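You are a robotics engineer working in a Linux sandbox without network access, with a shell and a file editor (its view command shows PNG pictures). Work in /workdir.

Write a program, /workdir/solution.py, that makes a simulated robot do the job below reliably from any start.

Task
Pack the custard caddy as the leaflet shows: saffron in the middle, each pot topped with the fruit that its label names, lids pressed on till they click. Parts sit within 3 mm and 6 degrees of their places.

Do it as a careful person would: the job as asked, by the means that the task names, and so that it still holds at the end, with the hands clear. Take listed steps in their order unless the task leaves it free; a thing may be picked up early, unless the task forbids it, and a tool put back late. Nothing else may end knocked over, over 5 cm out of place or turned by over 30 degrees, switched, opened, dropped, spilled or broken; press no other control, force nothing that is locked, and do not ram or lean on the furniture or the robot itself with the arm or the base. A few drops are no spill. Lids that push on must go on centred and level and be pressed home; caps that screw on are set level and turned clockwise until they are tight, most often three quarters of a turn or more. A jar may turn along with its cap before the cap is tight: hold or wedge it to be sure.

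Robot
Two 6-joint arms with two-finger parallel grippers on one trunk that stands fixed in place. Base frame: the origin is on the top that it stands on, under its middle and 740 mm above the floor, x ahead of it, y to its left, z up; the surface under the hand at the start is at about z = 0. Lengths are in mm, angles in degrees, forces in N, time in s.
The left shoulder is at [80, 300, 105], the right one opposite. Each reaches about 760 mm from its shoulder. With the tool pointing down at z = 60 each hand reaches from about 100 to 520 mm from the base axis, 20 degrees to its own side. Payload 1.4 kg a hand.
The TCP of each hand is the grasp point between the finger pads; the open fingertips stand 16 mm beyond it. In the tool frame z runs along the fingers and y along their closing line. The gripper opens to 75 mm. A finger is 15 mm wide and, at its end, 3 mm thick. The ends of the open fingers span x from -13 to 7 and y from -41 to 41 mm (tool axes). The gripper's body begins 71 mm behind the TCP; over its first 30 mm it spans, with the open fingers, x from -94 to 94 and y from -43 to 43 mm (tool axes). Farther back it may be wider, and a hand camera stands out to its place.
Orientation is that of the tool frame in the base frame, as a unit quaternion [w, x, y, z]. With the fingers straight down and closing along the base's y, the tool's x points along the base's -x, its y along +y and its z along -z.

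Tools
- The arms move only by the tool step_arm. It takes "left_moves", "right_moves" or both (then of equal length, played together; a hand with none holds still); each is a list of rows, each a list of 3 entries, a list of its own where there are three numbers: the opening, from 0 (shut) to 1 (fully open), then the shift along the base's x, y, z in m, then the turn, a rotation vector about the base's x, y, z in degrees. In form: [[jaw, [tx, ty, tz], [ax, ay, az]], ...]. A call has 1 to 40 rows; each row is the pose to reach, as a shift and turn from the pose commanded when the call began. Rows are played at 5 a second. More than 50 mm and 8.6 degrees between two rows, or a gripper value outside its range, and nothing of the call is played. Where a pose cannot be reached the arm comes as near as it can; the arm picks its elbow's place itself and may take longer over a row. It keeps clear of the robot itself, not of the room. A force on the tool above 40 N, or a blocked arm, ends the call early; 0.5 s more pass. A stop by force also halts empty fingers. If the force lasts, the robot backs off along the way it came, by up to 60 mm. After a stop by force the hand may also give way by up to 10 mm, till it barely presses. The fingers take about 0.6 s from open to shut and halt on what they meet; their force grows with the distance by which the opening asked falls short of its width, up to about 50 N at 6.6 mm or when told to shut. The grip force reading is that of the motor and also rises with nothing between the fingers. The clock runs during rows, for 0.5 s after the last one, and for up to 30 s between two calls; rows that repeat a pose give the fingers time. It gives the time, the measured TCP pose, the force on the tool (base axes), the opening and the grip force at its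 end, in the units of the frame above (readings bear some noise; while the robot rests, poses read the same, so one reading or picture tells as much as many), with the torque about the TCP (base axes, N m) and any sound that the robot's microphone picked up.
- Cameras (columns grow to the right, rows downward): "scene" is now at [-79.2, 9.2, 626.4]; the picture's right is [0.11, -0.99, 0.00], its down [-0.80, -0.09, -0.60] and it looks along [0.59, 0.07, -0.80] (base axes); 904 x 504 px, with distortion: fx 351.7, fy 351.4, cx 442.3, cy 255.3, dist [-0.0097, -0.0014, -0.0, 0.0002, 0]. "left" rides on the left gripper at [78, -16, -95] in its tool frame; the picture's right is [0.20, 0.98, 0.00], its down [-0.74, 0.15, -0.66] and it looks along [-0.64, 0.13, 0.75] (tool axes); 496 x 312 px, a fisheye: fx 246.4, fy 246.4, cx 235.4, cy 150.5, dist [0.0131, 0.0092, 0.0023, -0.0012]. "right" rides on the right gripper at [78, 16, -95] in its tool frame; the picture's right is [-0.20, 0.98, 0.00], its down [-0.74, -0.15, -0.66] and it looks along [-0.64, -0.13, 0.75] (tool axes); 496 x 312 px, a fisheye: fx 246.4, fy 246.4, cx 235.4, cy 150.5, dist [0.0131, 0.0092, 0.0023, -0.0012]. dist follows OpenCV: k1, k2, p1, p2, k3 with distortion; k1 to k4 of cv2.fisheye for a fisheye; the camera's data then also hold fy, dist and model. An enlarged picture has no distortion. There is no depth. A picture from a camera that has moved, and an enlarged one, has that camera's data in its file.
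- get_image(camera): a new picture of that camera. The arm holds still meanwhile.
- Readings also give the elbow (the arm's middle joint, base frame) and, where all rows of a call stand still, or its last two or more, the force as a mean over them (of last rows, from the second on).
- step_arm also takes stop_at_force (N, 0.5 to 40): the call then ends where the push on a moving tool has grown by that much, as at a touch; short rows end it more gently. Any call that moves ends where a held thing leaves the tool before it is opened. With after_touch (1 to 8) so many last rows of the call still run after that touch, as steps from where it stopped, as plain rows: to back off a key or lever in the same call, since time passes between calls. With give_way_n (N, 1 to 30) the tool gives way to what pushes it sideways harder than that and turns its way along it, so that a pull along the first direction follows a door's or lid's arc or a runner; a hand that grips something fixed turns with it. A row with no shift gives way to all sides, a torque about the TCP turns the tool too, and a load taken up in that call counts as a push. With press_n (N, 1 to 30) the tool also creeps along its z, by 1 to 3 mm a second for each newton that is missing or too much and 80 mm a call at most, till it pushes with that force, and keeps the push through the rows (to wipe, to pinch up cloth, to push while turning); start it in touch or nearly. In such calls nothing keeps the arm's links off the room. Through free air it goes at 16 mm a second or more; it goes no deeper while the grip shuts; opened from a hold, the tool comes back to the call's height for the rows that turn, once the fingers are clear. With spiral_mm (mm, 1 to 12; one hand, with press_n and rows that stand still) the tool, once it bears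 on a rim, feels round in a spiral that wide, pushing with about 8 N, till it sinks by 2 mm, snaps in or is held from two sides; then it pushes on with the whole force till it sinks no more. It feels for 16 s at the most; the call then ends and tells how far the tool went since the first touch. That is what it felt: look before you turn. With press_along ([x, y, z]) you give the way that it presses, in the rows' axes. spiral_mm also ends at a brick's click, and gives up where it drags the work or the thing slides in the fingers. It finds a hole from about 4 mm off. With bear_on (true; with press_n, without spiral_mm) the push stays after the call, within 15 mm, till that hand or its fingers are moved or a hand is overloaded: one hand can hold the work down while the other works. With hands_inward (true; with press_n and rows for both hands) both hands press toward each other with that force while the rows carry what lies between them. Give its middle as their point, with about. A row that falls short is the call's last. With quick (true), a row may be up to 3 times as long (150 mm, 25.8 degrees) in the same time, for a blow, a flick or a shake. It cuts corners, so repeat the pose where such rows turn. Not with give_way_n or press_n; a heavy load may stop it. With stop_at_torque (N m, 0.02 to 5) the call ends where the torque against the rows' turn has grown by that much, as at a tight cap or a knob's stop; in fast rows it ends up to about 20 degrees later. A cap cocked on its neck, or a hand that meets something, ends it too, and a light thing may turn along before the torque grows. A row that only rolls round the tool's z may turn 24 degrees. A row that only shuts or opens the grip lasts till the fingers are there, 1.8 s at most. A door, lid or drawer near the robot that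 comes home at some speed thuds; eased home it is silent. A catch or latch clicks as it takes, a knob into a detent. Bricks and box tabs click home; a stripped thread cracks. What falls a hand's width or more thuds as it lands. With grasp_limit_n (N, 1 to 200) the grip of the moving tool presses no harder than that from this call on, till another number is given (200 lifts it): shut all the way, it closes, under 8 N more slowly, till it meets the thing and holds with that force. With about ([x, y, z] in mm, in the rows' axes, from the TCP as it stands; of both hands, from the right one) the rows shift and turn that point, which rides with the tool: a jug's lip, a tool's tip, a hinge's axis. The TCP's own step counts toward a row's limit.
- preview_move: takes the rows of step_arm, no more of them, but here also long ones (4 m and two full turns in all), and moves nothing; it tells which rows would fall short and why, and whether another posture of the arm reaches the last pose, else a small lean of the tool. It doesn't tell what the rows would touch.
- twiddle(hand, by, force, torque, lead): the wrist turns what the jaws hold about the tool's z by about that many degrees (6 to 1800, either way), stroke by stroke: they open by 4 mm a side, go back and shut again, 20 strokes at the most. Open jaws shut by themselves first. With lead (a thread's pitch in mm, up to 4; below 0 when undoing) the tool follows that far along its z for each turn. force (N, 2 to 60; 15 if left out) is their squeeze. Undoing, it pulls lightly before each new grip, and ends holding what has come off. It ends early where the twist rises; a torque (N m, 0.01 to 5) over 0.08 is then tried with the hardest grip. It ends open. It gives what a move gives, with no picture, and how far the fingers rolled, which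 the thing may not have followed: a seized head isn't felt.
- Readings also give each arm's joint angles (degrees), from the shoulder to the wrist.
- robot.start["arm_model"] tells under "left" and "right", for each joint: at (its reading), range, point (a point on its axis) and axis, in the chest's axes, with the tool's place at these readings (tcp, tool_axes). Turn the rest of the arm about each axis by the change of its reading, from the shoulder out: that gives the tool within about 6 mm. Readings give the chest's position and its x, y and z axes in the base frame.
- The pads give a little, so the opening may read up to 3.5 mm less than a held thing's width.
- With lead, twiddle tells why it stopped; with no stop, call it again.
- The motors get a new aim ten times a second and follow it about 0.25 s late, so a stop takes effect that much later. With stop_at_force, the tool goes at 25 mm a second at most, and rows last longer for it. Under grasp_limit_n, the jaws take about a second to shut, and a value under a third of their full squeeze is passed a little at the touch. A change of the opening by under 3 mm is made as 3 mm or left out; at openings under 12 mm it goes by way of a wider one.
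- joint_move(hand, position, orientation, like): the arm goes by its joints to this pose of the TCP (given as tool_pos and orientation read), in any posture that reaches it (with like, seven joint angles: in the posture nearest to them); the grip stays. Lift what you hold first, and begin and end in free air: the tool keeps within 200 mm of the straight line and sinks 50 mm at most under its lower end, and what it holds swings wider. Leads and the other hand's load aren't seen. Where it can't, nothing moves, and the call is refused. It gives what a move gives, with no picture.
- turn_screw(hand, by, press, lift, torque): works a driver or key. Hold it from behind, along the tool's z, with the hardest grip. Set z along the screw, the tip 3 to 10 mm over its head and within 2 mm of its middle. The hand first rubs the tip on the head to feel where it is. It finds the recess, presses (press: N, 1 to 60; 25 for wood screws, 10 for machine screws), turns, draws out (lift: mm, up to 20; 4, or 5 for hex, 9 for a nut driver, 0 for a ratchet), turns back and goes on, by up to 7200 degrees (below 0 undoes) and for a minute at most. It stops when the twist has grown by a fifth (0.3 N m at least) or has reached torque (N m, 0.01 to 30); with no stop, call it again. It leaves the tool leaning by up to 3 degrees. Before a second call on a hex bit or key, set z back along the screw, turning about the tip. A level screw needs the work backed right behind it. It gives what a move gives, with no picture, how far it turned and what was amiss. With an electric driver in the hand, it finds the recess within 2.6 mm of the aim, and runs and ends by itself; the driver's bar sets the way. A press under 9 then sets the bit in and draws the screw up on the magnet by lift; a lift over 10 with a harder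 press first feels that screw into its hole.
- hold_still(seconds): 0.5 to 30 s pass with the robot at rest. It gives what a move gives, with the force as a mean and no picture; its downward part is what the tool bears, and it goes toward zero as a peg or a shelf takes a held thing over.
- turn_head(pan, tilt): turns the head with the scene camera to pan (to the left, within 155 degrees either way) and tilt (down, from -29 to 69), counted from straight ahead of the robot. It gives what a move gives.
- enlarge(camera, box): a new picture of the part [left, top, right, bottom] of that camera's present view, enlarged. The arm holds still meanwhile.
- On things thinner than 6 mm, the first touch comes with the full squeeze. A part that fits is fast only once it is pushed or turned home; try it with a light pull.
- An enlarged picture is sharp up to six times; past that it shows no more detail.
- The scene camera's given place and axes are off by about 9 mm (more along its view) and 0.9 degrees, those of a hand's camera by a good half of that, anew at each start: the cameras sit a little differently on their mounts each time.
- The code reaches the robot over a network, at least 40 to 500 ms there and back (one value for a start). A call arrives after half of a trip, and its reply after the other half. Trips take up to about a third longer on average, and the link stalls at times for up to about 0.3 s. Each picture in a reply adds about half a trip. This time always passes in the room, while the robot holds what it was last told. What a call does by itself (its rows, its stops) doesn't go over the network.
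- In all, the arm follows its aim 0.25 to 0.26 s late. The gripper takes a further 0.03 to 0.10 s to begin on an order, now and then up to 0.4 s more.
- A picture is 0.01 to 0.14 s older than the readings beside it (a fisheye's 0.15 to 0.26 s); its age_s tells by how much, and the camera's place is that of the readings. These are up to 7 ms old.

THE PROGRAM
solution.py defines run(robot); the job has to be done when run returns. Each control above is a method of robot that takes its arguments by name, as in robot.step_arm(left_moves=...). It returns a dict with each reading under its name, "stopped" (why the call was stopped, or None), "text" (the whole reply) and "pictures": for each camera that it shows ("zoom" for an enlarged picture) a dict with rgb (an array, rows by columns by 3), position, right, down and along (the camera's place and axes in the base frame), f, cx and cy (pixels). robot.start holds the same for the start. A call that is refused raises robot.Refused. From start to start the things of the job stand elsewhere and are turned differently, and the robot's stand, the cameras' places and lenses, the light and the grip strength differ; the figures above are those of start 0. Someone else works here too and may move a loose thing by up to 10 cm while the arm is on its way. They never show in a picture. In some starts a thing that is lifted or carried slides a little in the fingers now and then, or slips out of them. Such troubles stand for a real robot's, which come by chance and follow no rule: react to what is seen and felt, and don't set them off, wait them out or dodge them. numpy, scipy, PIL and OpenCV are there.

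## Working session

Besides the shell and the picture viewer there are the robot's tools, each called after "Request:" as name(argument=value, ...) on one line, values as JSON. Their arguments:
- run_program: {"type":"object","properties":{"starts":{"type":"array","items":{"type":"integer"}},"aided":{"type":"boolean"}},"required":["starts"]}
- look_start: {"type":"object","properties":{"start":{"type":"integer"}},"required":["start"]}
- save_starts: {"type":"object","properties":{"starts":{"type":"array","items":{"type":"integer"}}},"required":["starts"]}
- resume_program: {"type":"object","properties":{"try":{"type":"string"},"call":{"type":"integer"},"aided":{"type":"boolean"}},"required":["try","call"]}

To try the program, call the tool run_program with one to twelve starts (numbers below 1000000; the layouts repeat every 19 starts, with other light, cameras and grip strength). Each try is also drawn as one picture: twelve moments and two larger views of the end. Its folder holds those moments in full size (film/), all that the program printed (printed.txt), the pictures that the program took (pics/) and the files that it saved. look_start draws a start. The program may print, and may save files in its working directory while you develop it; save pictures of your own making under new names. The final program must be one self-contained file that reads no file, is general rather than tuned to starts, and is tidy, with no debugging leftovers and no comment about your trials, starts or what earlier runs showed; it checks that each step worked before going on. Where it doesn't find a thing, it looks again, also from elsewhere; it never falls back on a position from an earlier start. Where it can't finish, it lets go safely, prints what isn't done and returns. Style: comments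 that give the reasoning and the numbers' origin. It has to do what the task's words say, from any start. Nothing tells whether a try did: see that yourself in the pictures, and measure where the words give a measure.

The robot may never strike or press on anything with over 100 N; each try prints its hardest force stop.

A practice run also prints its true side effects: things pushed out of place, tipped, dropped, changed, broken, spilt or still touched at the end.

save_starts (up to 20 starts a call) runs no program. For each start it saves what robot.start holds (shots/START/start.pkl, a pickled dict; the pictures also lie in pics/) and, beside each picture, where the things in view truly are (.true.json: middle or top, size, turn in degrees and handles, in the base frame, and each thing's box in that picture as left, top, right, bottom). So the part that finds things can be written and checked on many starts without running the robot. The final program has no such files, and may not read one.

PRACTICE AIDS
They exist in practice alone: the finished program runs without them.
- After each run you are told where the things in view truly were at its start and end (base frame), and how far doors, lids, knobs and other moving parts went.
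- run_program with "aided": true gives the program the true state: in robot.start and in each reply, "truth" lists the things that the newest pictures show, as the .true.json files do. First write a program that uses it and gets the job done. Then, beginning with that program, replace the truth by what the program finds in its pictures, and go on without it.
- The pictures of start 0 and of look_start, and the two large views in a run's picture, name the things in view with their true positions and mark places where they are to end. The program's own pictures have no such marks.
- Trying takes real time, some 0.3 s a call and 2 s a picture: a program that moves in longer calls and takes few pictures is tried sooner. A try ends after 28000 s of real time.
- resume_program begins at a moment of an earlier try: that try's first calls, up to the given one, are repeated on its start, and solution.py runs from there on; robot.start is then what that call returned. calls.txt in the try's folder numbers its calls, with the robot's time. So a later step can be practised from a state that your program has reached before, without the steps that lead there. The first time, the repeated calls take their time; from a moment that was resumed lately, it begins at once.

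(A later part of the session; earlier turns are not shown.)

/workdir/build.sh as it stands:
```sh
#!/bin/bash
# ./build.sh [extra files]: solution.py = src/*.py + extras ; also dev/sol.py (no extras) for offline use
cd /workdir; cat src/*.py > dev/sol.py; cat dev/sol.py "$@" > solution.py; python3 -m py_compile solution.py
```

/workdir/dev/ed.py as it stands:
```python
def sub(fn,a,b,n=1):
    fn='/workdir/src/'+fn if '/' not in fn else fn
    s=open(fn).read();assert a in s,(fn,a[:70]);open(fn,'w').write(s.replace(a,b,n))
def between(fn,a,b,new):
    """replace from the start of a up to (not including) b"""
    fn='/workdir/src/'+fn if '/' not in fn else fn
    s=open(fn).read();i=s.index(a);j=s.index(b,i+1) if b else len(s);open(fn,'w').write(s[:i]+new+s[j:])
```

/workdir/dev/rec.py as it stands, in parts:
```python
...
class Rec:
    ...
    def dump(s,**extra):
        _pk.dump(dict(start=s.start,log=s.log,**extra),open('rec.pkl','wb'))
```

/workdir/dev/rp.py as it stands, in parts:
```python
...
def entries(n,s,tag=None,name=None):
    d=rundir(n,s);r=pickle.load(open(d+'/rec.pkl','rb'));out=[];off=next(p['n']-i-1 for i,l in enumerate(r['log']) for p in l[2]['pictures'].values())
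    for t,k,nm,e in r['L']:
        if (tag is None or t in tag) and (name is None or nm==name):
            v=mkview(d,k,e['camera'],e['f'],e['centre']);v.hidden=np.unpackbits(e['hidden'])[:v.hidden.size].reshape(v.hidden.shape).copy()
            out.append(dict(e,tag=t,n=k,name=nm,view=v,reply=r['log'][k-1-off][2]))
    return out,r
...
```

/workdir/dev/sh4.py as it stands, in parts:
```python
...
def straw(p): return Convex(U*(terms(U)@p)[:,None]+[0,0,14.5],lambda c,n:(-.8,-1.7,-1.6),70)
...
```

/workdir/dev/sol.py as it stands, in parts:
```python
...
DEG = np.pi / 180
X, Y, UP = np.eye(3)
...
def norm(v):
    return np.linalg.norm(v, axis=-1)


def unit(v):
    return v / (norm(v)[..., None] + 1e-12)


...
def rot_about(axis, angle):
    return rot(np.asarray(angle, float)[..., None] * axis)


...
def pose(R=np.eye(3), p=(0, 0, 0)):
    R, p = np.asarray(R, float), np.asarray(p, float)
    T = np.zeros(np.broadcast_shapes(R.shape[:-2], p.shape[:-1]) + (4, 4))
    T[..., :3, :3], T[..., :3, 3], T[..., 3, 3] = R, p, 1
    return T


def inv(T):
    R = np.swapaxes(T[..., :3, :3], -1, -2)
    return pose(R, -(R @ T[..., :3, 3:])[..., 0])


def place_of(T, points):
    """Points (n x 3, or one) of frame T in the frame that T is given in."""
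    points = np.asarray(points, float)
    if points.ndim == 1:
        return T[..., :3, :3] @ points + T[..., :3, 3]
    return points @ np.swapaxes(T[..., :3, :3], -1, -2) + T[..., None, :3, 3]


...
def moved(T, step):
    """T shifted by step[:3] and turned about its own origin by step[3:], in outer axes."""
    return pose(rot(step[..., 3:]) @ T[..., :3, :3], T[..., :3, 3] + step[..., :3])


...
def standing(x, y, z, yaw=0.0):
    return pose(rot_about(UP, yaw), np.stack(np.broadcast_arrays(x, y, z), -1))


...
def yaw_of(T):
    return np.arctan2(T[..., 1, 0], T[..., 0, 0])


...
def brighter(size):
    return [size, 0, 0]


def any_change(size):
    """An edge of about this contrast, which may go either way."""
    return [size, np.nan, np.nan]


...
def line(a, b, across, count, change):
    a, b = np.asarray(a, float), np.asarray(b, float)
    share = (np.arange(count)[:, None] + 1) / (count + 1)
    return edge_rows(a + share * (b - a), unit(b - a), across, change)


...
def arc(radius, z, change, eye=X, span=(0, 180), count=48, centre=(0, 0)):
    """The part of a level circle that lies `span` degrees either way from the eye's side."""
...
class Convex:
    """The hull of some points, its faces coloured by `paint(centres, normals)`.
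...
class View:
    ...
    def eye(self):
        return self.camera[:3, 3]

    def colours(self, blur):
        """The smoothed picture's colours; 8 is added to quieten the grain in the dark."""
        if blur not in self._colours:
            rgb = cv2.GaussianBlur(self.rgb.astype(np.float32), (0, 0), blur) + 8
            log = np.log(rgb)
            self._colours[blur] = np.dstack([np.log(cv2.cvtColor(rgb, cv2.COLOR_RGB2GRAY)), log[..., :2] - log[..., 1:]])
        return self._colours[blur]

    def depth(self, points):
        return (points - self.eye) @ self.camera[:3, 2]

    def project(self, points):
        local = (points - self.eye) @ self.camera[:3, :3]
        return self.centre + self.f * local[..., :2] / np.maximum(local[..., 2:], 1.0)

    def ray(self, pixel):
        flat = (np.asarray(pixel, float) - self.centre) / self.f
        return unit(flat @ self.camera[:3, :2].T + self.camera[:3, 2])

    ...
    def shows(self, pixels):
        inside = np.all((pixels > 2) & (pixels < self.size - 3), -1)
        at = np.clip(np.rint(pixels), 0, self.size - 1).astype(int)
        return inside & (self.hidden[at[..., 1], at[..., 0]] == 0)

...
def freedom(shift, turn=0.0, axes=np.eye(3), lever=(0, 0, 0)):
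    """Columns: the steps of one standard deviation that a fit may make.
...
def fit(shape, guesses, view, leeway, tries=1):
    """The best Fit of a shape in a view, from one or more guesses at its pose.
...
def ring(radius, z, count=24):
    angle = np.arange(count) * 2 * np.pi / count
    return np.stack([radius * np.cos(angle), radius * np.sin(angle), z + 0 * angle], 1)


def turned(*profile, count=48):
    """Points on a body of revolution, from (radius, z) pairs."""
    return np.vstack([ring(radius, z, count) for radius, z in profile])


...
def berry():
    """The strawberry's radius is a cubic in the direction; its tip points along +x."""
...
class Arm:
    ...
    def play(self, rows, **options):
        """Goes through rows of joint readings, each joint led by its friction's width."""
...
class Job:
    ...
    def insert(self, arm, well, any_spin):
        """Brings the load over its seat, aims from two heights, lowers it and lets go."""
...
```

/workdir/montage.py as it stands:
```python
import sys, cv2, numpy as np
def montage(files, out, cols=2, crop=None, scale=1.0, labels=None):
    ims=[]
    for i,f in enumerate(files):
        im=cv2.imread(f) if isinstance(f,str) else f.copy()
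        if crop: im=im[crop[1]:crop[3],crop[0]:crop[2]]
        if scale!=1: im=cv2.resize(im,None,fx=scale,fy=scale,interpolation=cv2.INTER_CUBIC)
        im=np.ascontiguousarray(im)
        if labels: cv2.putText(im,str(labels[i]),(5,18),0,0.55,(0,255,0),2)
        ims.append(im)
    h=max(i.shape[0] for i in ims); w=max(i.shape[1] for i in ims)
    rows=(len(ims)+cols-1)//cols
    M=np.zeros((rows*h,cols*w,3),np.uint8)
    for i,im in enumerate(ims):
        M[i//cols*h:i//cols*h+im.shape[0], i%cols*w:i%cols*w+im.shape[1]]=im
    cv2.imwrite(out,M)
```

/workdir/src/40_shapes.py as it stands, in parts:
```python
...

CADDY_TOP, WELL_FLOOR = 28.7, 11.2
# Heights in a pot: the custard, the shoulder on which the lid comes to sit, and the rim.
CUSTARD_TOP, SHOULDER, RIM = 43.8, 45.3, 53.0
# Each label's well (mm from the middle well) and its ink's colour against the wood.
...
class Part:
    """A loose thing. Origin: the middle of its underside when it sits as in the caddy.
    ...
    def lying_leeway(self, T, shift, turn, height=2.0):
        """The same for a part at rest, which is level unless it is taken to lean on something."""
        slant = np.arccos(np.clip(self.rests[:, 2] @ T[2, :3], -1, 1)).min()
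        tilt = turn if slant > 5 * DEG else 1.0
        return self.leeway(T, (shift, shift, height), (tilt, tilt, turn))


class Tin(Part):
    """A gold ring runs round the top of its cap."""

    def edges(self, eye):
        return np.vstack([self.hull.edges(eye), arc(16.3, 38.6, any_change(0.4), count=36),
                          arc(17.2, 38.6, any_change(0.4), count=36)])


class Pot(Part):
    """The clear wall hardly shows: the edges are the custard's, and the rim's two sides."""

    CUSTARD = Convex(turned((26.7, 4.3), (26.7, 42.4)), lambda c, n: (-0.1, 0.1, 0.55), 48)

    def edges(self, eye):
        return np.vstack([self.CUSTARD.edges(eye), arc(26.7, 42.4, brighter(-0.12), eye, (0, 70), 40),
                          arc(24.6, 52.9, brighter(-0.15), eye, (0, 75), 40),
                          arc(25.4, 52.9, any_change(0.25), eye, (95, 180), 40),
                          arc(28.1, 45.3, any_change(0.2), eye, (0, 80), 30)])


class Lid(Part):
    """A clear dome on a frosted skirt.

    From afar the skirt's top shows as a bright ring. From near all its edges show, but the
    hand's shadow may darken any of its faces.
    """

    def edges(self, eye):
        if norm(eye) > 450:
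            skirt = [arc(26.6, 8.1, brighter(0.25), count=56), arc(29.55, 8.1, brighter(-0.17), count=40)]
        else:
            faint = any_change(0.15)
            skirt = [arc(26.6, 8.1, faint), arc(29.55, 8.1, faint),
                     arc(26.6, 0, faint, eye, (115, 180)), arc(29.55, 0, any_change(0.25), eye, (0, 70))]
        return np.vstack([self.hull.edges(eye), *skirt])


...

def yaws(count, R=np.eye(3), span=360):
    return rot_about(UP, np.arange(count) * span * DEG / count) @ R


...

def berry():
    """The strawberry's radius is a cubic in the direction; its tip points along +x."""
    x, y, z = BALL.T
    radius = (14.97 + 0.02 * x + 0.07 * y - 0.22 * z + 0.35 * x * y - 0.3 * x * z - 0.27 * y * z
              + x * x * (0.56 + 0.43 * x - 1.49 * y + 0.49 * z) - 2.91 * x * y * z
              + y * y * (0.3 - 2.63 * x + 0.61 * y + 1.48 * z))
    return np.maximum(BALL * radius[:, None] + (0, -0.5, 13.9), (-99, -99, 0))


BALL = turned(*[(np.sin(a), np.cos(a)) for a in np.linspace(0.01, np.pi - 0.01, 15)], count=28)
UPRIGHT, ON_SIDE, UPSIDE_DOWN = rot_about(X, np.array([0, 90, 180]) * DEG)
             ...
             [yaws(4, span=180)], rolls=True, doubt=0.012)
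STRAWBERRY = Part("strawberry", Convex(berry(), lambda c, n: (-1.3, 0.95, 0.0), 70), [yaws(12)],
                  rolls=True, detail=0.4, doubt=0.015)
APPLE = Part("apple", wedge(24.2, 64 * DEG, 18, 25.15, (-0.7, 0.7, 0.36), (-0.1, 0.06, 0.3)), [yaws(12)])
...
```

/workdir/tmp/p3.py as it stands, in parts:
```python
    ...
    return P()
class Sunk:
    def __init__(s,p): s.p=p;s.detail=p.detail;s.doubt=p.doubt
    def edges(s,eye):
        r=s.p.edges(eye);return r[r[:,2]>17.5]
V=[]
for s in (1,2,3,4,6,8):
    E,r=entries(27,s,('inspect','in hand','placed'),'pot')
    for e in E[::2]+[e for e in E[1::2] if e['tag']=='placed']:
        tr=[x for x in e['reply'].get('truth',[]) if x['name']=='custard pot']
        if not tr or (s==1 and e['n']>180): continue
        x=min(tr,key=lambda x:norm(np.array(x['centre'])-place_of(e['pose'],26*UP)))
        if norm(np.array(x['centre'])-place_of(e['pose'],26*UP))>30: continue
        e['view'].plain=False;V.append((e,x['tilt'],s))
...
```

View /workdir/tmp/m1.png

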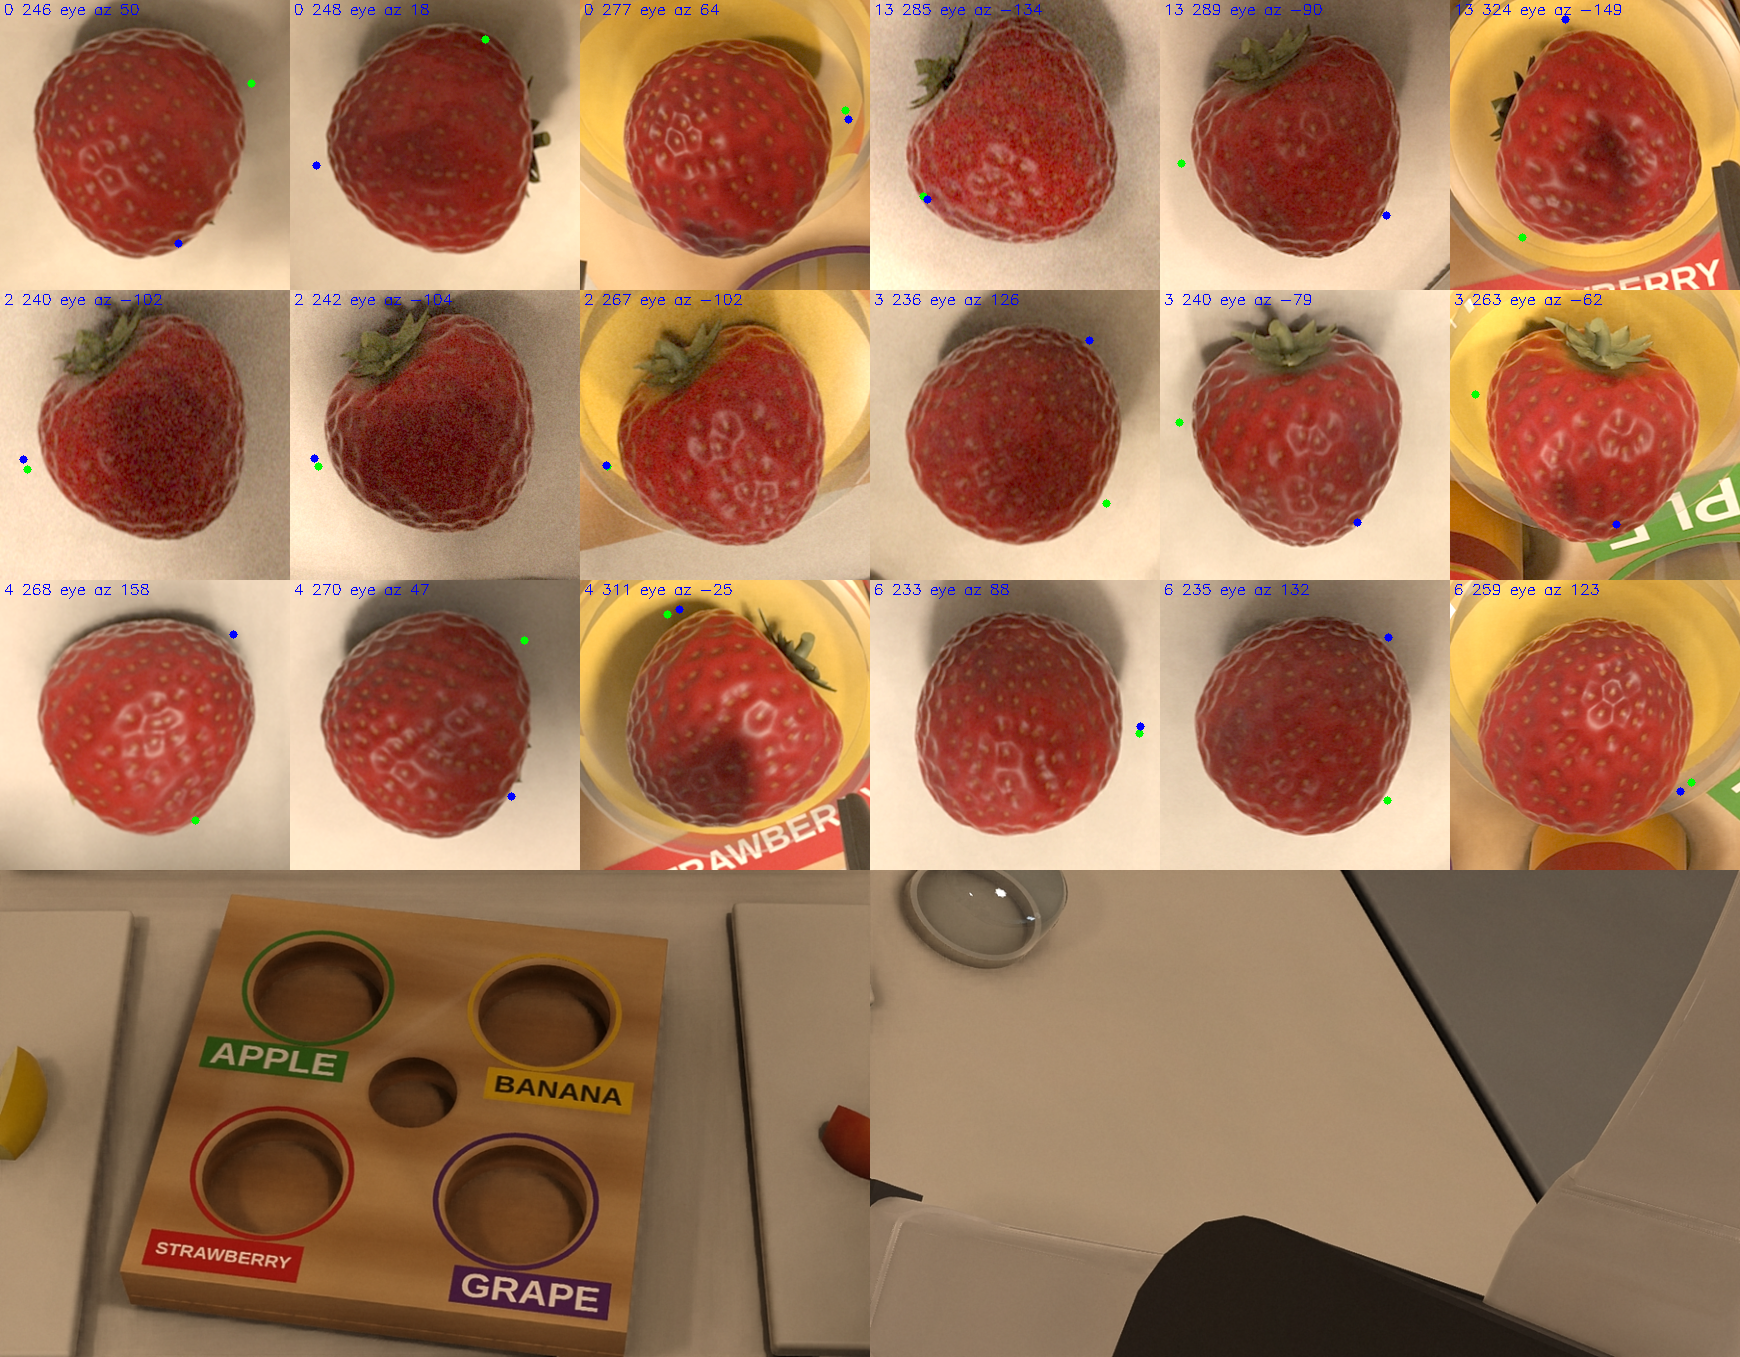

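```bash
cd /workdir && python3 - <<'E'
import cv2,numpy as np,glob
for d in sorted(glob.glob('runs/012_start9[5-9]')): print(d,[f[-12:-4] for f in sorted(glob.glob(d+'/pics/*.png'))][-5:])
fs=sorted(glob.glob('runs/012_start97/pics/*.png'))[-3:]
ims=[cv2.imread(f) for f in fs];ims=[np.clip(i*(230/np.percentile(i,98)),0,255).astype(np.uint8) for i in ims]
cv2.imwrite('tmp/m1.png',np.hstack([ims[0],ims[2]]))
E
```

```text
runs/012_start95 ['013_zoom', '014_zoom', '015_zoom', '016_zoom', '018_zoom']
runs/012_start96 ['013_zoom', '014_zoom', '015_zoom', '016_zoom', '017_zoom']
runs/012_start97 ['014_zoom', '015_zoom', '016_zoom', '017_zoom', '018_zoom']
runs/012_start98 ['013_zoom', '014_zoom', '015_zoom', '016_zoom', '017_zoom']
runs/012_start99 ['013_zoom', '014_zoom', '015_zoom', '016_zoom', '017_zoom']
```

View /workdir/tmp/m1.png

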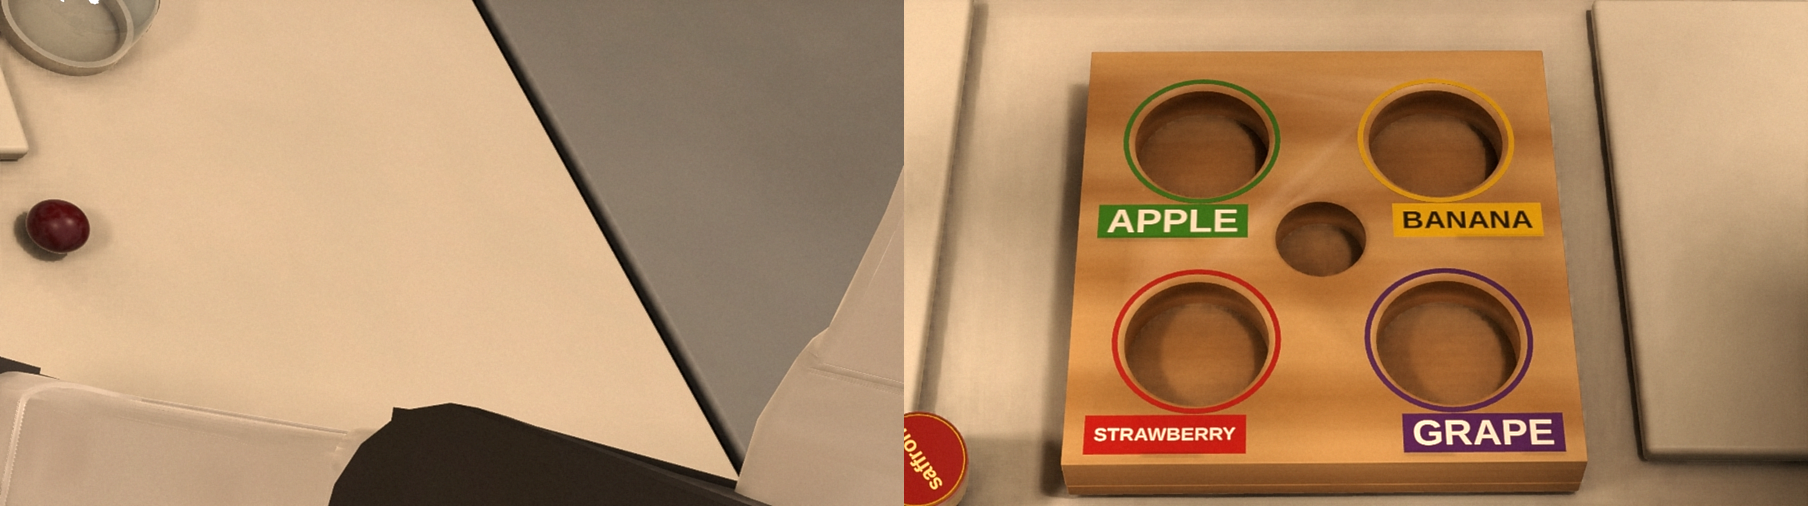

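```bash
cd /workdir && python3 - <<'E'
import cv2,numpy as np,glob
fs=['runs/012_start97/pics/017_zoom.png',sorted(glob.glob('runs/013_start105/pics/*.png'))[-1]]
ims=[cv2.imread(f) for f in fs];ims=[np.clip(i*(240/np.percentile(i,98)),0,255).astype(np.uint8) for i in ims]
cv2.imwrite('tmp/m1.png',np.hstack(ims))
E
```

```text
(no output)
```

View /workdir/tmp/m1.png

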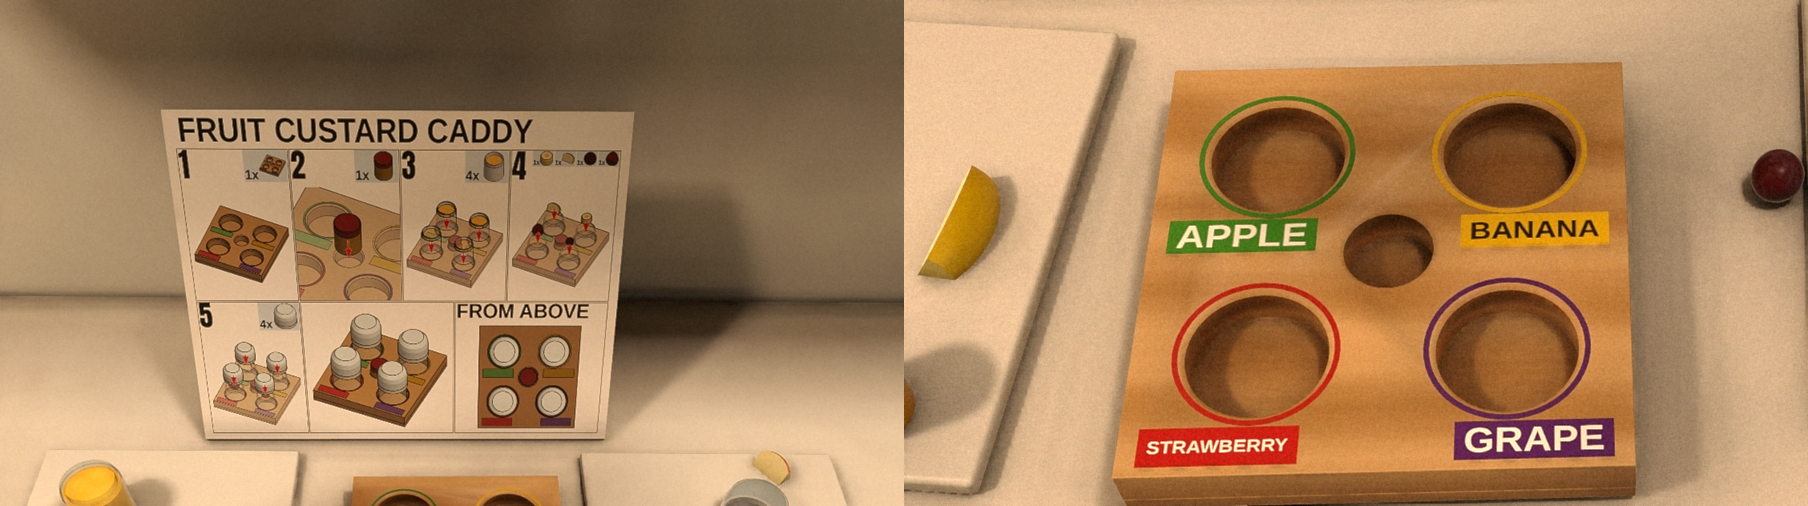

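```bash
cd /workdir
cat > dev/fm5.py <<'E'
from rp import *
V=[]
for n,s in ((24,3),(25,0),(25,3),(25,13),(27,2),(27,3),(27,4),(27,6)):
    try: E,r=entries(n,s,('inspect','placed'),'strawberry')
    except Exception as ex: print(n,s,ex);continue
    for e in E:
        tr=e['reply'].get('truth') or [];x=[x for x in tr if 'strawberry' in x['name']]
        if not x or x[0]['tilt']>1 or e['score']<0.5: continue
        x=x[0];v=e['view'];c=place_of(e['pose'],14*UP);col=v.colours(1.0);ppm=v.f/v.depth(c);c0=v.project(c)
        # radial outline by redness, sharpened with brightness
        A=np.arange(72)*5*DEG;D=np.stack([np.cos(A),np.sin(A)],1);R=np.arange(10,21,.1)*ppm
        P=(c0+D[:,None]*R[:,None]).astype(np.float32);C=cv2.remap(col,P,None,cv2.INTER_LINEAR,borderMode=cv2.BORDER_REPLICATE)
        red=C[...,1]-0.3*C[...,2];ins=np.median(red[:,:20]);out=red[:,-12:].mean(1);pts=[]
        for k in range(72):
            if ins-out[k]<0.25: continue
            j=np.flatnonzero(red[k]>out[k]+0.3*(ins-out[k]))
            if not len(j): continue
            j=j.max();g=gaussian_filter1d(C[k,:,0],1.5,order=1);w=slice(max(j-6,0),j+10);j=w.start+np.argmax(g[w])
            if g[j]>0.01 and v.shows(P[k,j]) and v.shows(P[k,-1]): pts.append(P[k,j])
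        cad=[y for y in tr if y['name']=='custard caddy'];tl=None
        if e['tag']=='placed' and cad:
            Ct=standing(*cad[0]['centre'][:2],0,cad[0]['yaw']*DEG)@pose(p=(0,2.5,0));Cs=[q for t,k,nm,q in r['L'] if t=='caddy' and k==e['n']-1][0]['pose']
            tl=place_of(Cs@inv(Ct),x['centre']);dy=yaw_of(Cs)-yaw_of(Ct);z=place_of(Cs,[*place_of(inv(Cs),c)[:2],55.0])[2]
        else: dy=0;z=e['pose'][2,3]
        V.append(dict(rays=v.ray(np.array(pts)),eye=v.eye,T=standing(*e['pose'][:2,3],z,x['yaw']*DEG+dy),placed=e['tag']=='placed',true=tl,id=(n,s,e['n'])))
print(len(V),[len(v['rays']) for v in V]);pickle.dump(V,open('/workdir/tmp/straw.pkl','wb'))
E
python3 dev/fm5.py
cat > dev/fm6.py <<'E'
from d import *
V=[v for v in pickle.load(open('/workdir/tmp/straw.pkl','rb')) if len(v['rays'])>30]
ST=np.array([0,20,40,60,80,100,120,140,160,180])*DEG
from scipy.interpolate import CubicSpline
def body(p,n=24):
    a=np.linspace(0.01,np.pi-.01,19);r=CubicSpline(ST,p[:10],bc_type='clamped')(a)
    pts=turned(*zip(r*np.sin(a),r*np.cos(a)),count=n)*[1+p[10],1-p[10],1]
    return pts@(rot_about(UP,p[12])@rot_about(X,-np.pi/2+p[11])).T+[0,0,p[13]]
def resid(p,v,d):
    T=moved(v['T'],np.r_[d[:3],0,0,d[3]*DEG]);B=place_of(T,body(p,48))-v['eye'];c=unit(B.mean(0));e1=unit(np.cross(c,UP));e2=np.cross(c,e1);dist=norm(B.mean(0))
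    f=lambda Q:np.stack([Q@e1,Q@e2],1)/(Q@c)[:,None]*dist
    H=ConvexHull(f(B)).equations;return (f(v['rays'])@H[:,:2].T+H[:,2]).max(1)
def allres(x):
    out=[]
    for k,v in enumerate(V):
        d=x[14+4*k:18+4*k];out+=[resid(x[:14],v,d)/.3/2,d/[5,5,.3 if v['placed'] else 1.5,1.5]]
    return np.concatenate(out+[[(body(x[:14])[:,2].min()+0.2)/.3]])
x0=np.r_[[15.5]*7,14,12,11,0,0,0,14,np.zeros(4*len(V))]
n=[len(v['rays'])+4 for v in V];S=np.zeros((sum(n)+1,len(x0)),bool);S[:,:14]=1
for k in range(len(V)): S[sum(n[:k]):sum(n[:k+1]),14+4*k:18+4*k]=1
r=least_squares(allres,x0,jac_sparsity=S,loss='cauchy',diff_step=None,x_scale=np.r_[[1]*10,.05,.1,.1,1,np.ones(4*len(V))],max_nfev=60);x=r.x;p=x[:14]
print('r',p[:10].round(2),'ell',p[10],'elev',p[11]/DEG,'az',p[12]/DEG,'z',p[13]);B=body(p);print(B.min(0),B.max(0))
print('rms',np.array([np.median(abs(resid(p,v,x[14+4*k:18+4*k]))) for k,v in enumerate(V)]).round(2))
O=[]
for k,v in enumerate(V):
    if v['true'] is not None:
        d=x[14+4*k:18+4*k];O.append(place_of(inv(moved(v['T'],np.r_[d[:3],0,0,d[3]*DEG])),v['true']));print(v['id'],O[-1],d)
print(np.mean(O,0),np.std(O,0))
E
time python3 dev/fm6.py
```

```text
39 [72, 72, 72, 72, 68, 71, 66, 67, 43, 71, 71, 70, 68, 71, 71, 64, 70, 67, 60, 66, 72, 65, 64, 68, 58, 72, 72, 72, 72, 71, 72, 72, 60, 72, 72, 72, 72, 72, 64]
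r [16.6  16.25 15.16 14.62 14.82 15.78 16.36 15.48 12.19 10.95] ell 0.021508371653719865 elev 15.53739477826176 az 16.07631315122733 z 14.159682581180764
[-15.009 -14.748  -1.646] [16.39  16.226 28.604]
rms [0.3  0.31 0.33 0.29 0.26 0.29 0.19 0.31 0.35 0.28 0.29 0.15 0.22 0.22 0.31 0.29 0.18 0.21 0.28 0.12 0.23 0.13 0.14 0.29 0.16 0.23 0.26 0.19 0.29 0.27 0.31 0.3  0.42
 0.17 0.21 0.26 0.21 0.23 0.34]
(25, 0, 277) [-0.476  0.987 13.985] [-0.195 -0.007  0.01  -0.016]
(25, 0, 302) [ 0.043  1.583 14.008] [-0.384 -0.761 -0.01   0.023]
(25, 13, 324) [-0.591  0.569 14.109] [ 0.093  0.286 -0.108  0.049]
(27, 2, 267) [ 0.405  1.291 13.58 ] [-0.008  0.816  0.423  0.018]
(27, 3, 263) [ 1.873  1.021 14.055] [-0.351 -0.569 -0.056 -0.008]
(27, 4, 311) [ 1.158  1.12  13.94 ] [-0.257 -0.979  0.061  0.001]
(27, 6, 259) [ 0.662  1.506 13.946] [-0.339 -0.305  0.049 -0.037]
[ 0.439  1.154 13.946] [0.818 0.32  0.159]
real	0m35.655s
user	0m35.489s
sys	0m0.152s
```

```bash
cd /workdir && cat > dev/fm7.py <<'E'
from d import *
import itertools
V=[v for v in pickle.load(open('/workdir/tmp/straw.pkl','rb')) if len(v['rays'])>30]
B=turned(*[(np.sin(a),np.cos(a)) for a in np.linspace(.01,np.pi-.01,25)],count=48)
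def terms(deg,P):
    ex=[(i,j,k) for i in range(deg+1) for j in range(deg+1) for k in (0,1) if i+j+k<=deg]
    return ex,np.stack([P[:,0]**i*P[:,1]**j*P[:,2]**k for i,j,k in ex],1)
def go(deg,fix=None):
    ex,A=terms(deg,B);p=np.zeros(len(ex));p[0]=15;D=np.zeros((len(V),4));m=len(p)
    for it in range(25):
        J=[];R=[];W=[];res=[]
        for k,v in enumerate(V):
            T=moved(v['T'],np.r_[D[k,:3],0,0,D[k,3]*DEG]);loc=B*(A@p)[:,None]+14*UP if fix is None else fix
            Q=place_of(T,loc)-v['eye'];c=unit(Q.mean(0));e1=unit(np.cross(c,UP));e2=np.cross(c,e1);dist=norm(Q.mean(0))
            f=lambda Q:np.stack([Q@e1,Q@e2],1)/(Q@c)[:,None]*dist
            h=ConvexHull(f(Q));H=h.equations;dd=f(v['rays'])@H[:,:2].T+H[:,2];e=dd.argmax(1);r=dd.max(1);n3=unit(H[e,:1]*e1+H[e,1:2]*e2+H[e,2:]*c/dist)
            j=np.zeros((len(r),m+4*len(V)))
            for vi in h.simplices[e].T:
                if fix is None: j[:,:m]+=.5*A[vi]*np.sum(n3*(B[vi]@T[:3,:3].T),1)[:,None]
                j[:,m+4*k+3]+=.5*np.sum(n3*np.cross(UP,loc[vi]@T[:3,:3].T),1)*DEG
            j[:,m+4*k:m+4*k+3]=n3;w=1/.5/np.sqrt(1+(r/.5)**2);J.append(j*w[:,None]);R.append(r*w);res.append(np.median(abs(r)))
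            s=1/np.array([5,5,.3 if v['placed'] else 1.5,1.]);j=np.zeros((4,m+4*len(V)));j[:,m+4*k:m+4*k+4]=np.diag(s);J.append(j);R.append(-D[k]*s)
            if v['true'] is not None and fix is None:
                j=np.zeros((2,m+4*len(V)));j[:,m+4*k:m+4*k+2]=np.eye(2)/.5;J.append(j);R.append((v['true']-T[:3,3])[:2]/.5)
        J.append(np.eye(m,m+4*len(V))/6);R.append(-np.r_[0,p[1:]]/6)
        x=np.linalg.lstsq(np.vstack(J),np.concatenate(R),rcond=None)[0];p+=.7*x[:m];D+=.7*x[m:].reshape(-1,4)
    O=np.array([place_of(inv(moved(v['T'],np.r_[d[:3],0,0,d[3]*DEG])),v['true']) for v,d in zip(V,D) if v['true'] is not None])
    print(deg,m,'res',np.mean(res).round(3),'truth in frame',O.mean(0),O.std(0),'box',loc.min(0),loc.max(0),'dz',D[:,2].mean(),D[:,2].std());return ex,p
go(3,berry())
for d in (3,4,5):
    ex,p=go(d)
    if d<5: print([(e,round(x,2)) for e,x in zip(ex,p.tolist())])
E
time python3 dev/fm7.py
```

```text
3 16 res 0.271 truth in frame [ 0.17   0.682 13.834] [0.747 0.396 0.12 ] box [-15.204 -15.46    0.   ] [15.98  15.45  28.653] dz 1.145495111389553 0.9076490735302271
3 16 res 0.2 truth in frame [ 0.158  1.039 14.041] [0.727 0.263 0.17 ] box [-15.423 -14.919  -1.209] [15.845 16.461 29.604] dz -0.056791929038718485 0.6866855488711932
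[((0, 0, 0), 15.29), ((0, 0, 1), 0.2), ((0, 1, 0), -1.32), ((0, 1, 1), -0.32), ((0, 2, 0), -0.19), ((0, 2, 1), 2.89), ((0, 3, 0), 2.38), ((1, 0, 0), 0.93), ((1, 0, 1), -1.0), ((1, 1, 0), 0.73), ((1, 1, 1), -2.11), ((1, 2, 0), -3.9), ((2, 0, 0), 0.2), ((2, 0, 1), 0.59), ((2, 1, 0), -0.43), ((3, 0, 0), -0.57)]
4 25 res 0.188 truth in frame [ 0.009  0.293 14.018] [0.675 0.283 0.121] box [-15.423 -15.755  -2.025] [15.688 15.388 29.352] dz -0.10617764350602141 0.6067070854694054
[((0, 0, 0), 15.49), ((0, 0, 1), -0.26), ((0, 1, 0), -2.61), ((0, 1, 1), 1.46), ((0, 2, 0), -0.81), ((0, 2, 1), 3.92), ((0, 3, 0), 3.14), ((0, 3, 1), -3.24), ((0, 4, 0), 0.01), ((1, 0, 0), 0.53), ((1, 0, 1), -0.26), ((1, 1, 0), 0.46), ((1, 1, 1), -2.39), ((1, 2, 0), -3.81), ((1, 2, 1), -0.27), ((1, 3, 0), 1.14), ((2, 0, 0), -0.08), ((2, 0, 1), 0.91), ((2, 1, 0), -0.18), ((2, 1, 1), -1.29), ((2, 2, 0), 1.84), ((3, 0, 0), -0.25), ((3, 0, 1), -1.09), ((3, 1, 0), -0.57), ((4, 0, 0), -0.2)]
5 36 res 0.173 truth in frame [ 0.053  0.13  14.002] [0.669 0.247 0.102] box [-15.38  -15.86   -1.917] [15.565 15.454 30.099] dz -0.09420001532322432 0.5392797660534385
real	0m4.693s
user	0m4.359s
sys	0m0.332s
```

```bash
cd /workdir && python3 - <<'E'
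import sys;sys.path.insert(0,'dev')
from ed import *
between('40_shapes.py','def berry():','BALL = turned','''def berry():
    """The strawberry's radius is a cubic in the direction. Its tip points along +y, away from the green leaves."""
    x, y, z = BALL.T
    radius = (15.29 + 0.93 * x - 1.32 * y + 0.2 * z + 0.73 * x * y - x * z - 0.32 * y * z - 2.11 * x * y * z
              + x * x * (0.2 - 0.57 * x - 0.43 * y + 0.59 * z) + y * y * (-0.19 - 3.9 * x + 2.38 * y + 2.89 * z))
    return Convex(np.maximum(BALL * radius[:, None] + (-0.15, -0.9, 14), (-99, -99, 0)), lambda c, n: np.where(
        norm(c - (1, -15, 12))[:, None] < 7, (-1.3, 0.05, 0.4), (-1.3, 0.95, 0.0)), 70)


''')
sub('40_shapes.py','''STRAWBERRY = Part("strawberry", Convex(berry(), lambda c, n: (-1.3, 0.95, 0.0), 70), [yaws(12)],
                  rolls=True, detail=0.4, doubt=0.015)''','''STRAWBERRY = Part("strawberry", berry(), [yaws(18)], rolls=True, detail=0.4, doubt=0.015)''')
between('40_shapes.py','class Tin(Part):','class Lid(Part):','''class Tin(Part):
    """A gold ring shines on the near side of its cap."""

    def edges(self, eye):
        return np.vstack([self.hull.edges(eye)]
                         + [arc(radius, 38.6, any_change(0.3), eye, (0, 85), 36) for radius in (16.3, 17.2)])


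class Pot(Part):
    """From afar the clear wall hardly shows beside the custard; from near its foot and sides do, too."""

    CUSTARD = Convex(turned((26.6, 4), (26.6, 42.5)), lambda c, n: (-0.1, 0.1, 0.55), 48)

    def edges(self, eye):
        if norm(eye) > 450:
            return np.vstack([self.CUSTARD.edges(eye), arc(26.7, 42.4, brighter(-0.12), eye, (0, 70), 40),
                              arc(24.6, 52.9, brighter(-0.15), eye, (0, 75), 40),
                              arc(25.4, 52.9, any_change(0.25), eye, (95, 180), 40),
                              arc(28.1, SHOULDER, any_change(0.2), eye, (0, 80), 30)])
        faint = any_change(0.15)
        sides = rot_about(UP, np.array([-1, 1]) * np.arccos(28.1 / max(norm(eye[:2]), 28.2))) @ unit(eye * [1, 1, 0])
        return np.vstack([self.CUSTARD.edges(eye), arc(28, 1, faint, eye, (0, 70), 40),
                          arc(26.7, 42.3, faint, eye, (0, 70), 30), arc(28.1, SHOULDER, faint, eye, (0, 100), 30),
                          arc(23.7, RIM, faint, eye, (0, 70), 30), arc(25.3, RIM, faint, eye, (80, 180), 40)]
                         + [line(28.1 * side, 28.1 * side + SHOULDER * UP, side, 7, faint) for side in sides])


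''')
sub('40_shapes.py','def yaws(count','''class Sunk:
    """A part that stands in a well, which hides its lower edges."""

    def __init__(self, part):
        self.part, self.detail, self.doubt = part, part.detail, part.doubt

    def edges(self, eye):
        rows = self.part.edges(eye)
        return rows[rows[:, 2] > WELL_DEPTH]


def yaws(count''')
sub('40_shapes.py','CADDY_TOP, WELL_FLOOR = 28.7, 11.2\n','CADDY_TOP, WELL_FLOOR = 28.7, 11.2\nWELL_DEPTH = CADDY_TOP - WELL_FLOOR\n')
E
./build.sh dev/trace.py; cat > tmp/s2.py <<'E'
import sys;sys.path.insert(0,'dev')
from rp import *
h=STRAWBERRY.hull;S=np.zeros((len(h.centres),3));N=np.zeros(len(S));VV=[]
for n,s in ((24,3),(25,0),(25,3),(25,13),(27,2),(27,3),(27,4),(27,6)):
    try: E,r=entries(n,s,('inspect','placed'),'strawberry')
    except Exception: continue
    for e in E:
        x=[x for x in e['reply'].get('truth') or [] if 'strawberry' in x['name']]
        if not x or x[0]['tilt']>1 or e['score']<0.5: continue
        v=e['view'];v.plain=False;g=standing(*e['pose'][:3,3],x[0]['yaw']*DEG);T=fit(STRAWBERRY,g,v,freedom((2,2,.5))).pose
        col=v.colours(2);px=v.project(place_of(T,h.centres));w=np.maximum(np.sum(unit(place_of(inv(T),v.eye)-h.centres)*h.planes[:,:3],1)-.25,0)*v.shows(px)
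        c=cv2.remap(col,px[None].astype(np.float32),None,cv2.INTER_LINEAR)[0];c-=np.median(c[w>0.3],0);S+=w[:,None]*c;N+=w
        VV.append((v,T,e['tag'],(n,s,e['n'])))
M=S/(N[:,None]+1e-9);k=np.flatnonzero((N>.5)&(M[:,1]<-.3))
for i in k[np.argsort(M[k,1])][::2]: print(h.centres[i].round(1),M[i].round(2),N[i].round(1))
pickle.dump(VV,open('tmp/sv.pkl','wb'))
E
python3 tmp/s2.py
```

```text
[  1.9 -14.5  15.1] [ 0.17 -0.9   0.35] 1.4
[  3.8 -13.8  15.1] [ 0.05 -0.89  0.35] 1.4
[  3.6 -13.1  12.1] [ 0.07 -0.87  0.38] 0.5
[  4.6 -13.1  13. ] [-0.   -0.85  0.31] 0.6
[  6.3 -12.1  12.1] [ 0.23 -0.83  0.36] 0.6
[ -1.2 -14.5  11.9] [ 0.35 -0.81  0.39] 0.6
[  3.9 -14.2  18.3] [-0.08 -0.75  0.26] 3.4
[  7.4 -12.   13. ] [ 0.21 -0.67  0.39] 0.8
[ -2.4 -15.6  16.3] [ 0.05 -0.58  0.24] 2.5
[  0.9 -15.   19.6] [-0.1  -0.48  0.18] 4.0
[-12.6   7.7  15.2] [ 0.19 -0.44  0.23] 2.2
[-11.5   9.7  15.2] [ 0.07 -0.42  0.16] 2.4
[ -1.3 -15.5  18.5] [-0.02 -0.41  0.15] 4.0
[-13.9   4.5  15.1] [ 0.19 -0.4   0.22] 2.1
[  6.8 -13.   18.3] [ 0.17 -0.39  0.19] 3.3
[ 4.3 13.7 15.2] [ 0.09 -0.37  0.1 ] 2.5
[-10.9  10.7  16.4] [ 0.08 -0.36  0.17] 2.5
[-2.6 15.2 15.3] [ 0.15 -0.35  0.08] 2.5
[11.8 -9.  11.8] [ 0.34 -0.34  0.18] 0.6
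[-15.3  -5.6  15.2] [ 0.15 -0.34  0.17] 1.5
[ -4.7 -15.6  15.2] [ 0.12 -0.34  0.14] 2.5
[14.6 -5.4 12.8] [ 0.12 -0.33  0.08] 0.7
[ 7.2 11.8 15.1] [-0.01 -0.31  0.09] 2.7
[-7.9 12.6 20.1] [ 0.11 -0.31  0.13] 6.5
[-4.8 14.1 20.2] [ 0.   -0.31  0.03] 7.0
[ 5.2 12.9 12.9] [-0.05 -0.3   0.05] 1.2
```

```bash
cd /workdir && python3 - <<'E'
import sys;sys.path.insert(0,'dev')
from ed import *
sub('40_shapes.py','norm(c - (1, -15, 12))[:, None] < 7, (-1.3, 0.05, 0.4)','norm(c - (2.5, -14, 14.5))[:, None] < 6, (-1.2, 0.08, 0.37)')
E
./build.sh dev/trace.py; cat > tmp/s3.py <<'E'
import sys;sys.path.insert(0,'dev')
from rp import *
VV=pickle.load(open('tmp/sv.pkl','rb'));h=STRAWBERRY.hull
def like(v,T):
    w=h.areas*np.maximum(np.sum(unit(place_of(inv(T),v.eye)-h.centres)*h.planes[:,:3],1)-.15,0);px=v.project(place_of(T,h.centres));w=w*v.shows(px)
    c=cv2.remap(v.colours(2),px[None].astype(np.float32),None,cv2.INTER_LINEAR)[0][:,1:];c=c-np.median(c[w>0],0)
    green=np.clip((c[:,1]-c[:,0]-.4)/.5,0,1);want=h.colours[:,1]<.5
    return 1-(w@abs(green-want))/w.sum()
R=[]
for v,T,tag,i in VV:
    m=place_of(T,STRAWBERRY.solid.middle);G=[pose(r,m-r@STRAWBERRY.solid.middle) for r in STRAWBERRY.rests]
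    F=[fit(STRAWBERRY,g,v,STRAWBERRY.lying_leeway(g,2,8,.4 if tag=='placed' else 2)) for g in G];L=np.array([like(v,f.pose) for f in F]);S=np.array([f.score*f.shown for f in F])
    az=(np.arctan2(*(v.eye-T[:3,3])[1::-1])/DEG-yaw_of(T)/DEG+180)%360-180;row=[az]
    for k in (0,2,5): f=F[np.argmax(S*L**k)];row+=[(yaw_of(inv(T)@f.pose))/DEG,norm((f.pose-T)[:2,3])]
    R.append(row+[S.max()])
R=np.array(R);np.set_printoptions(precision=1);print(R[np.argsort(R[:,0])])
E
python3 tmp/s3.py
```

```text
[[-157.1  129.     2.6 -122.8    1.8  117.2    1.8    0.8]
 [-148.8 -130.6    1.6   -6.1    0.8   -6.1    0.8    0.8]
 [-148.    -1.7    0.1   -1.7    0.1   -1.7    0.1    0.8]
 [-134.3    2.5    1.1    2.5    1.1    2.5    1.1    0.8]
 [-109.3 -139.3    1.1    0.4    1.     0.4    1.     0.8]
 [-104.5 -140.4    0.3 -140.4    0.3    0.5    0.5    0.7]
 [-103.8  131.8    2.5 -141.3    1.2    1.5    0.8    0.7]
 [-102.2 -128.4    0.3   -6.     1.4   -6.     1.4    0.8]
 [-101.9    2.1    0.1    2.1    0.1    2.1    0.1    0.8]
 [ -90.9 -128.4    1.6 -128.4    1.6    4.6    0.5    0.8]
 [ -79.2 -132.4    0.9 -132.4    0.9   -4.3    1.2    0.8]
 [ -64.9 -126.5    0.8   -4.2    0.2   -4.2    0.2    0.8]
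 [ -63.4  119.6    1.8  119.6    1.8 -148.2    1.3    0.8]
 [ -63.1   94.7    2.1   -0.1    0.1   -0.1    0.1    0.8]
 [ -29.8  132.     1.7  132.     1.7  132.     1.7    0.8]
 [ -25.3  122.8    1.8    0.7    0.4    0.7    0.4    0.8]
 [ -23.5  132.2    1.7  132.2    1.7  132.2    1.7    0.8]
 [ -18.6   -1.4    0.4   -1.4    0.4   -1.4    0.4    0.8]
 [ -13.5 -107.6    1.1   -7.3    0.3  131.3    0.9    0.8]
 [  -7.1   -0.2    0.1   -0.2    0.1   -0.2    0.1    0.8]
 [  17.6    0.6    0.1    0.6    0.1    0.6    0.1    0.8]
 [  46.4   -0.2    0.1   -0.2    0.1   -0.2    0.1    0.9]
 [  49.1   -1.2    0.1   -1.2    0.1   -1.2    0.1    0.9]
 [  59.2    6.     0.2    6.     0.2    6.     0.2    0.8]
 [  63.4  -61.6    2.3  -61.6    2.3    8.1    0.8    0.8]
 [  64.    10.     0.1   -1.7    0.1  -87.5    2.7    0.9]
 [  75.7    3.     0.9    3.     0.9    3.     0.9    0.9]
 [  87.8    2.1    0.3    2.1    0.3    2.1    0.3    0.9]
 [ 122.8    2.     0.1    2.     0.1    2.     0.1    0.8]
 [ 123.1   -5.2    0.6   -5.2    0.6   -5.2    0.6    0.9]
 [ 126.6   -3.8    0.2   -3.8    0.2   -3.8    0.2    0.9]
 [ 130.8   -4.3    0.1   -4.3    0.1   -0.1    0.2    0.9]
 [ 132.6    0.2    0.4    0.2    0.4    0.2    0.4    0.9]
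 [ 152.6    0.3    0.2    0.3    0.2    0.7    0.2    0.9]
 [ 153.5    0.     0.3    0.2    0.3    0.2    0.3    0.9]
 [ 155.1   -0.8    0.1   -0.8    0.1   -0.8    0.1    0.9]
 [ 155.1   -2.6    0.1   -2.6    0.1   -2.6    0.1    0.9]
 [ 159.     3.8    0.5    3.8    0.5    3.8    0.5    0.8]
 [ 166.4    1.8    0.4    1.8    0.4    1.8    0.4    0.9]]
```

```bash
cd /workdir && python3 - <<'E'
import sys;sys.path.insert(0,'dev')
from ed import *
between('40_shapes.py','    return Convex(np.maximum(BALL * radius','\n\n\nBALL','''    cloud = np.maximum(BALL * radius[:, None] + (-0.15, -0.9, 14), (-99, -99, 0))
    return Convex(cloud, lambda c, n: (-1.3, 0.95, 0.0), 70)''')
E
./build.sh dev/trace.py; cat > tmp/s3.py <<'E'
import sys;sys.path.insert(0,'dev')
from rp import *
VV=pickle.load(open('tmp/sv.pkl','rb'));h=STRAWBERRY.hull
LEAVES=np.vstack([ring(2,0,6),ring(4.5,0,12)])@ON_SIDE.T+(2.5,-15,15.5)
def leaf(v,T):
    def col(P): return cv2.remap(v.colours(2),v.project(place_of(T,P))[None].astype(np.float32),None,cv2.INTER_LINEAR)[0]
    c=col(LEAVES)-np.median(col(0.6*(h.cloud-14*UP)+14*UP),0)
    green=np.mean((c[:,1]<-.5)&(c[:,0]<.6))
    facing=-unit(place_of(inv(T),v.eye)-14*UP)[1]
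    return (green-.3)*np.clip((facing+.25)/.3,0,1)
R=[]
for v,T,tag,i in VV:
    m=place_of(T,STRAWBERRY.solid.middle);G=[pose(r,m-r@STRAWBERRY.solid.middle) for r in STRAWBERRY.rests]
    F=[fit(STRAWBERRY,g,v,STRAWBERRY.lying_leeway(g,2,8,.4 if tag=='placed' else 2)) for g in G];L=np.array([leaf(v,f.pose) for f in F]);S=np.array([f.score*f.shown for f in F])
    az=(np.arctan2(*(v.eye-T[:3,3])[1::-1])/DEG-yaw_of(T)/DEG+180)%360-180;row=[az]
    for k in (0,.15,.3): f=F[np.argmax(S+k*L)];row+=[(yaw_of(inv(T)@f.pose))/DEG,norm((f.pose-T)[:2,3])]
    R.append(row+[S.max(),leaf(v,T)])
R=np.array(R);np.set_printoptions(precision=1);R=R[np.argsort(R[:,0])];print(R[abs(R[:,[1,3,5]]).max(1)>10]);print((abs(R[:,[1,3,5]])>10).sum(0),len(R))
E
python3 tmp/s3.py
```

```text
[[-157.1 -124.8    1.8 -124.8    1.8 -124.8    1.8    0.8    0.3]
 [-109.3 -139.3    1.1   -2.2    1.3   -2.2    1.3    0.8    0.7]
 [-103.8  131.8    2.5    3.8    0.7    3.8    0.7    0.7    0.5]
 [-102.2 -128.5    0.3    6.2    0.1    6.2    0.1    0.8    0.7]
 [-101.9 -128.     1.7   -1.1    0.2   -1.1    0.2    0.8    0.5]
 [ -90.9 -128.4    1.6 -128.4    1.6   17.2    1.1    0.8    0.6]
 [ -79.2 -132.4    0.9    0.7    1.1    0.7    1.1    0.8    0.7]
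 [ -64.9 -126.5    0.8   -0.7    0.    -0.7    0.     0.8    0.7]
 [ -29.8  133.3    1.8  133.3    1.8  133.3    1.8    0.8    0.7]
 [  46.4  131.5    1.7  131.5    1.7  131.5    1.7    0.9   -0. ]
 [  49.1  129.1    1.2   -1.2    0.1   -1.2    0.1    0.9   -0. ]
 [  63.4  152.8    2.4  -61.6    2.3  -61.6    2.3    0.8   -0. ]
 [  64.    10.     0.1   10.     0.1   10.     0.1    0.9   -0. ]
 [ 159.     3.8    0.5    3.8    0.5 -126.4    2.2    0.8   -0.1]]
[13  6  7] 39
```

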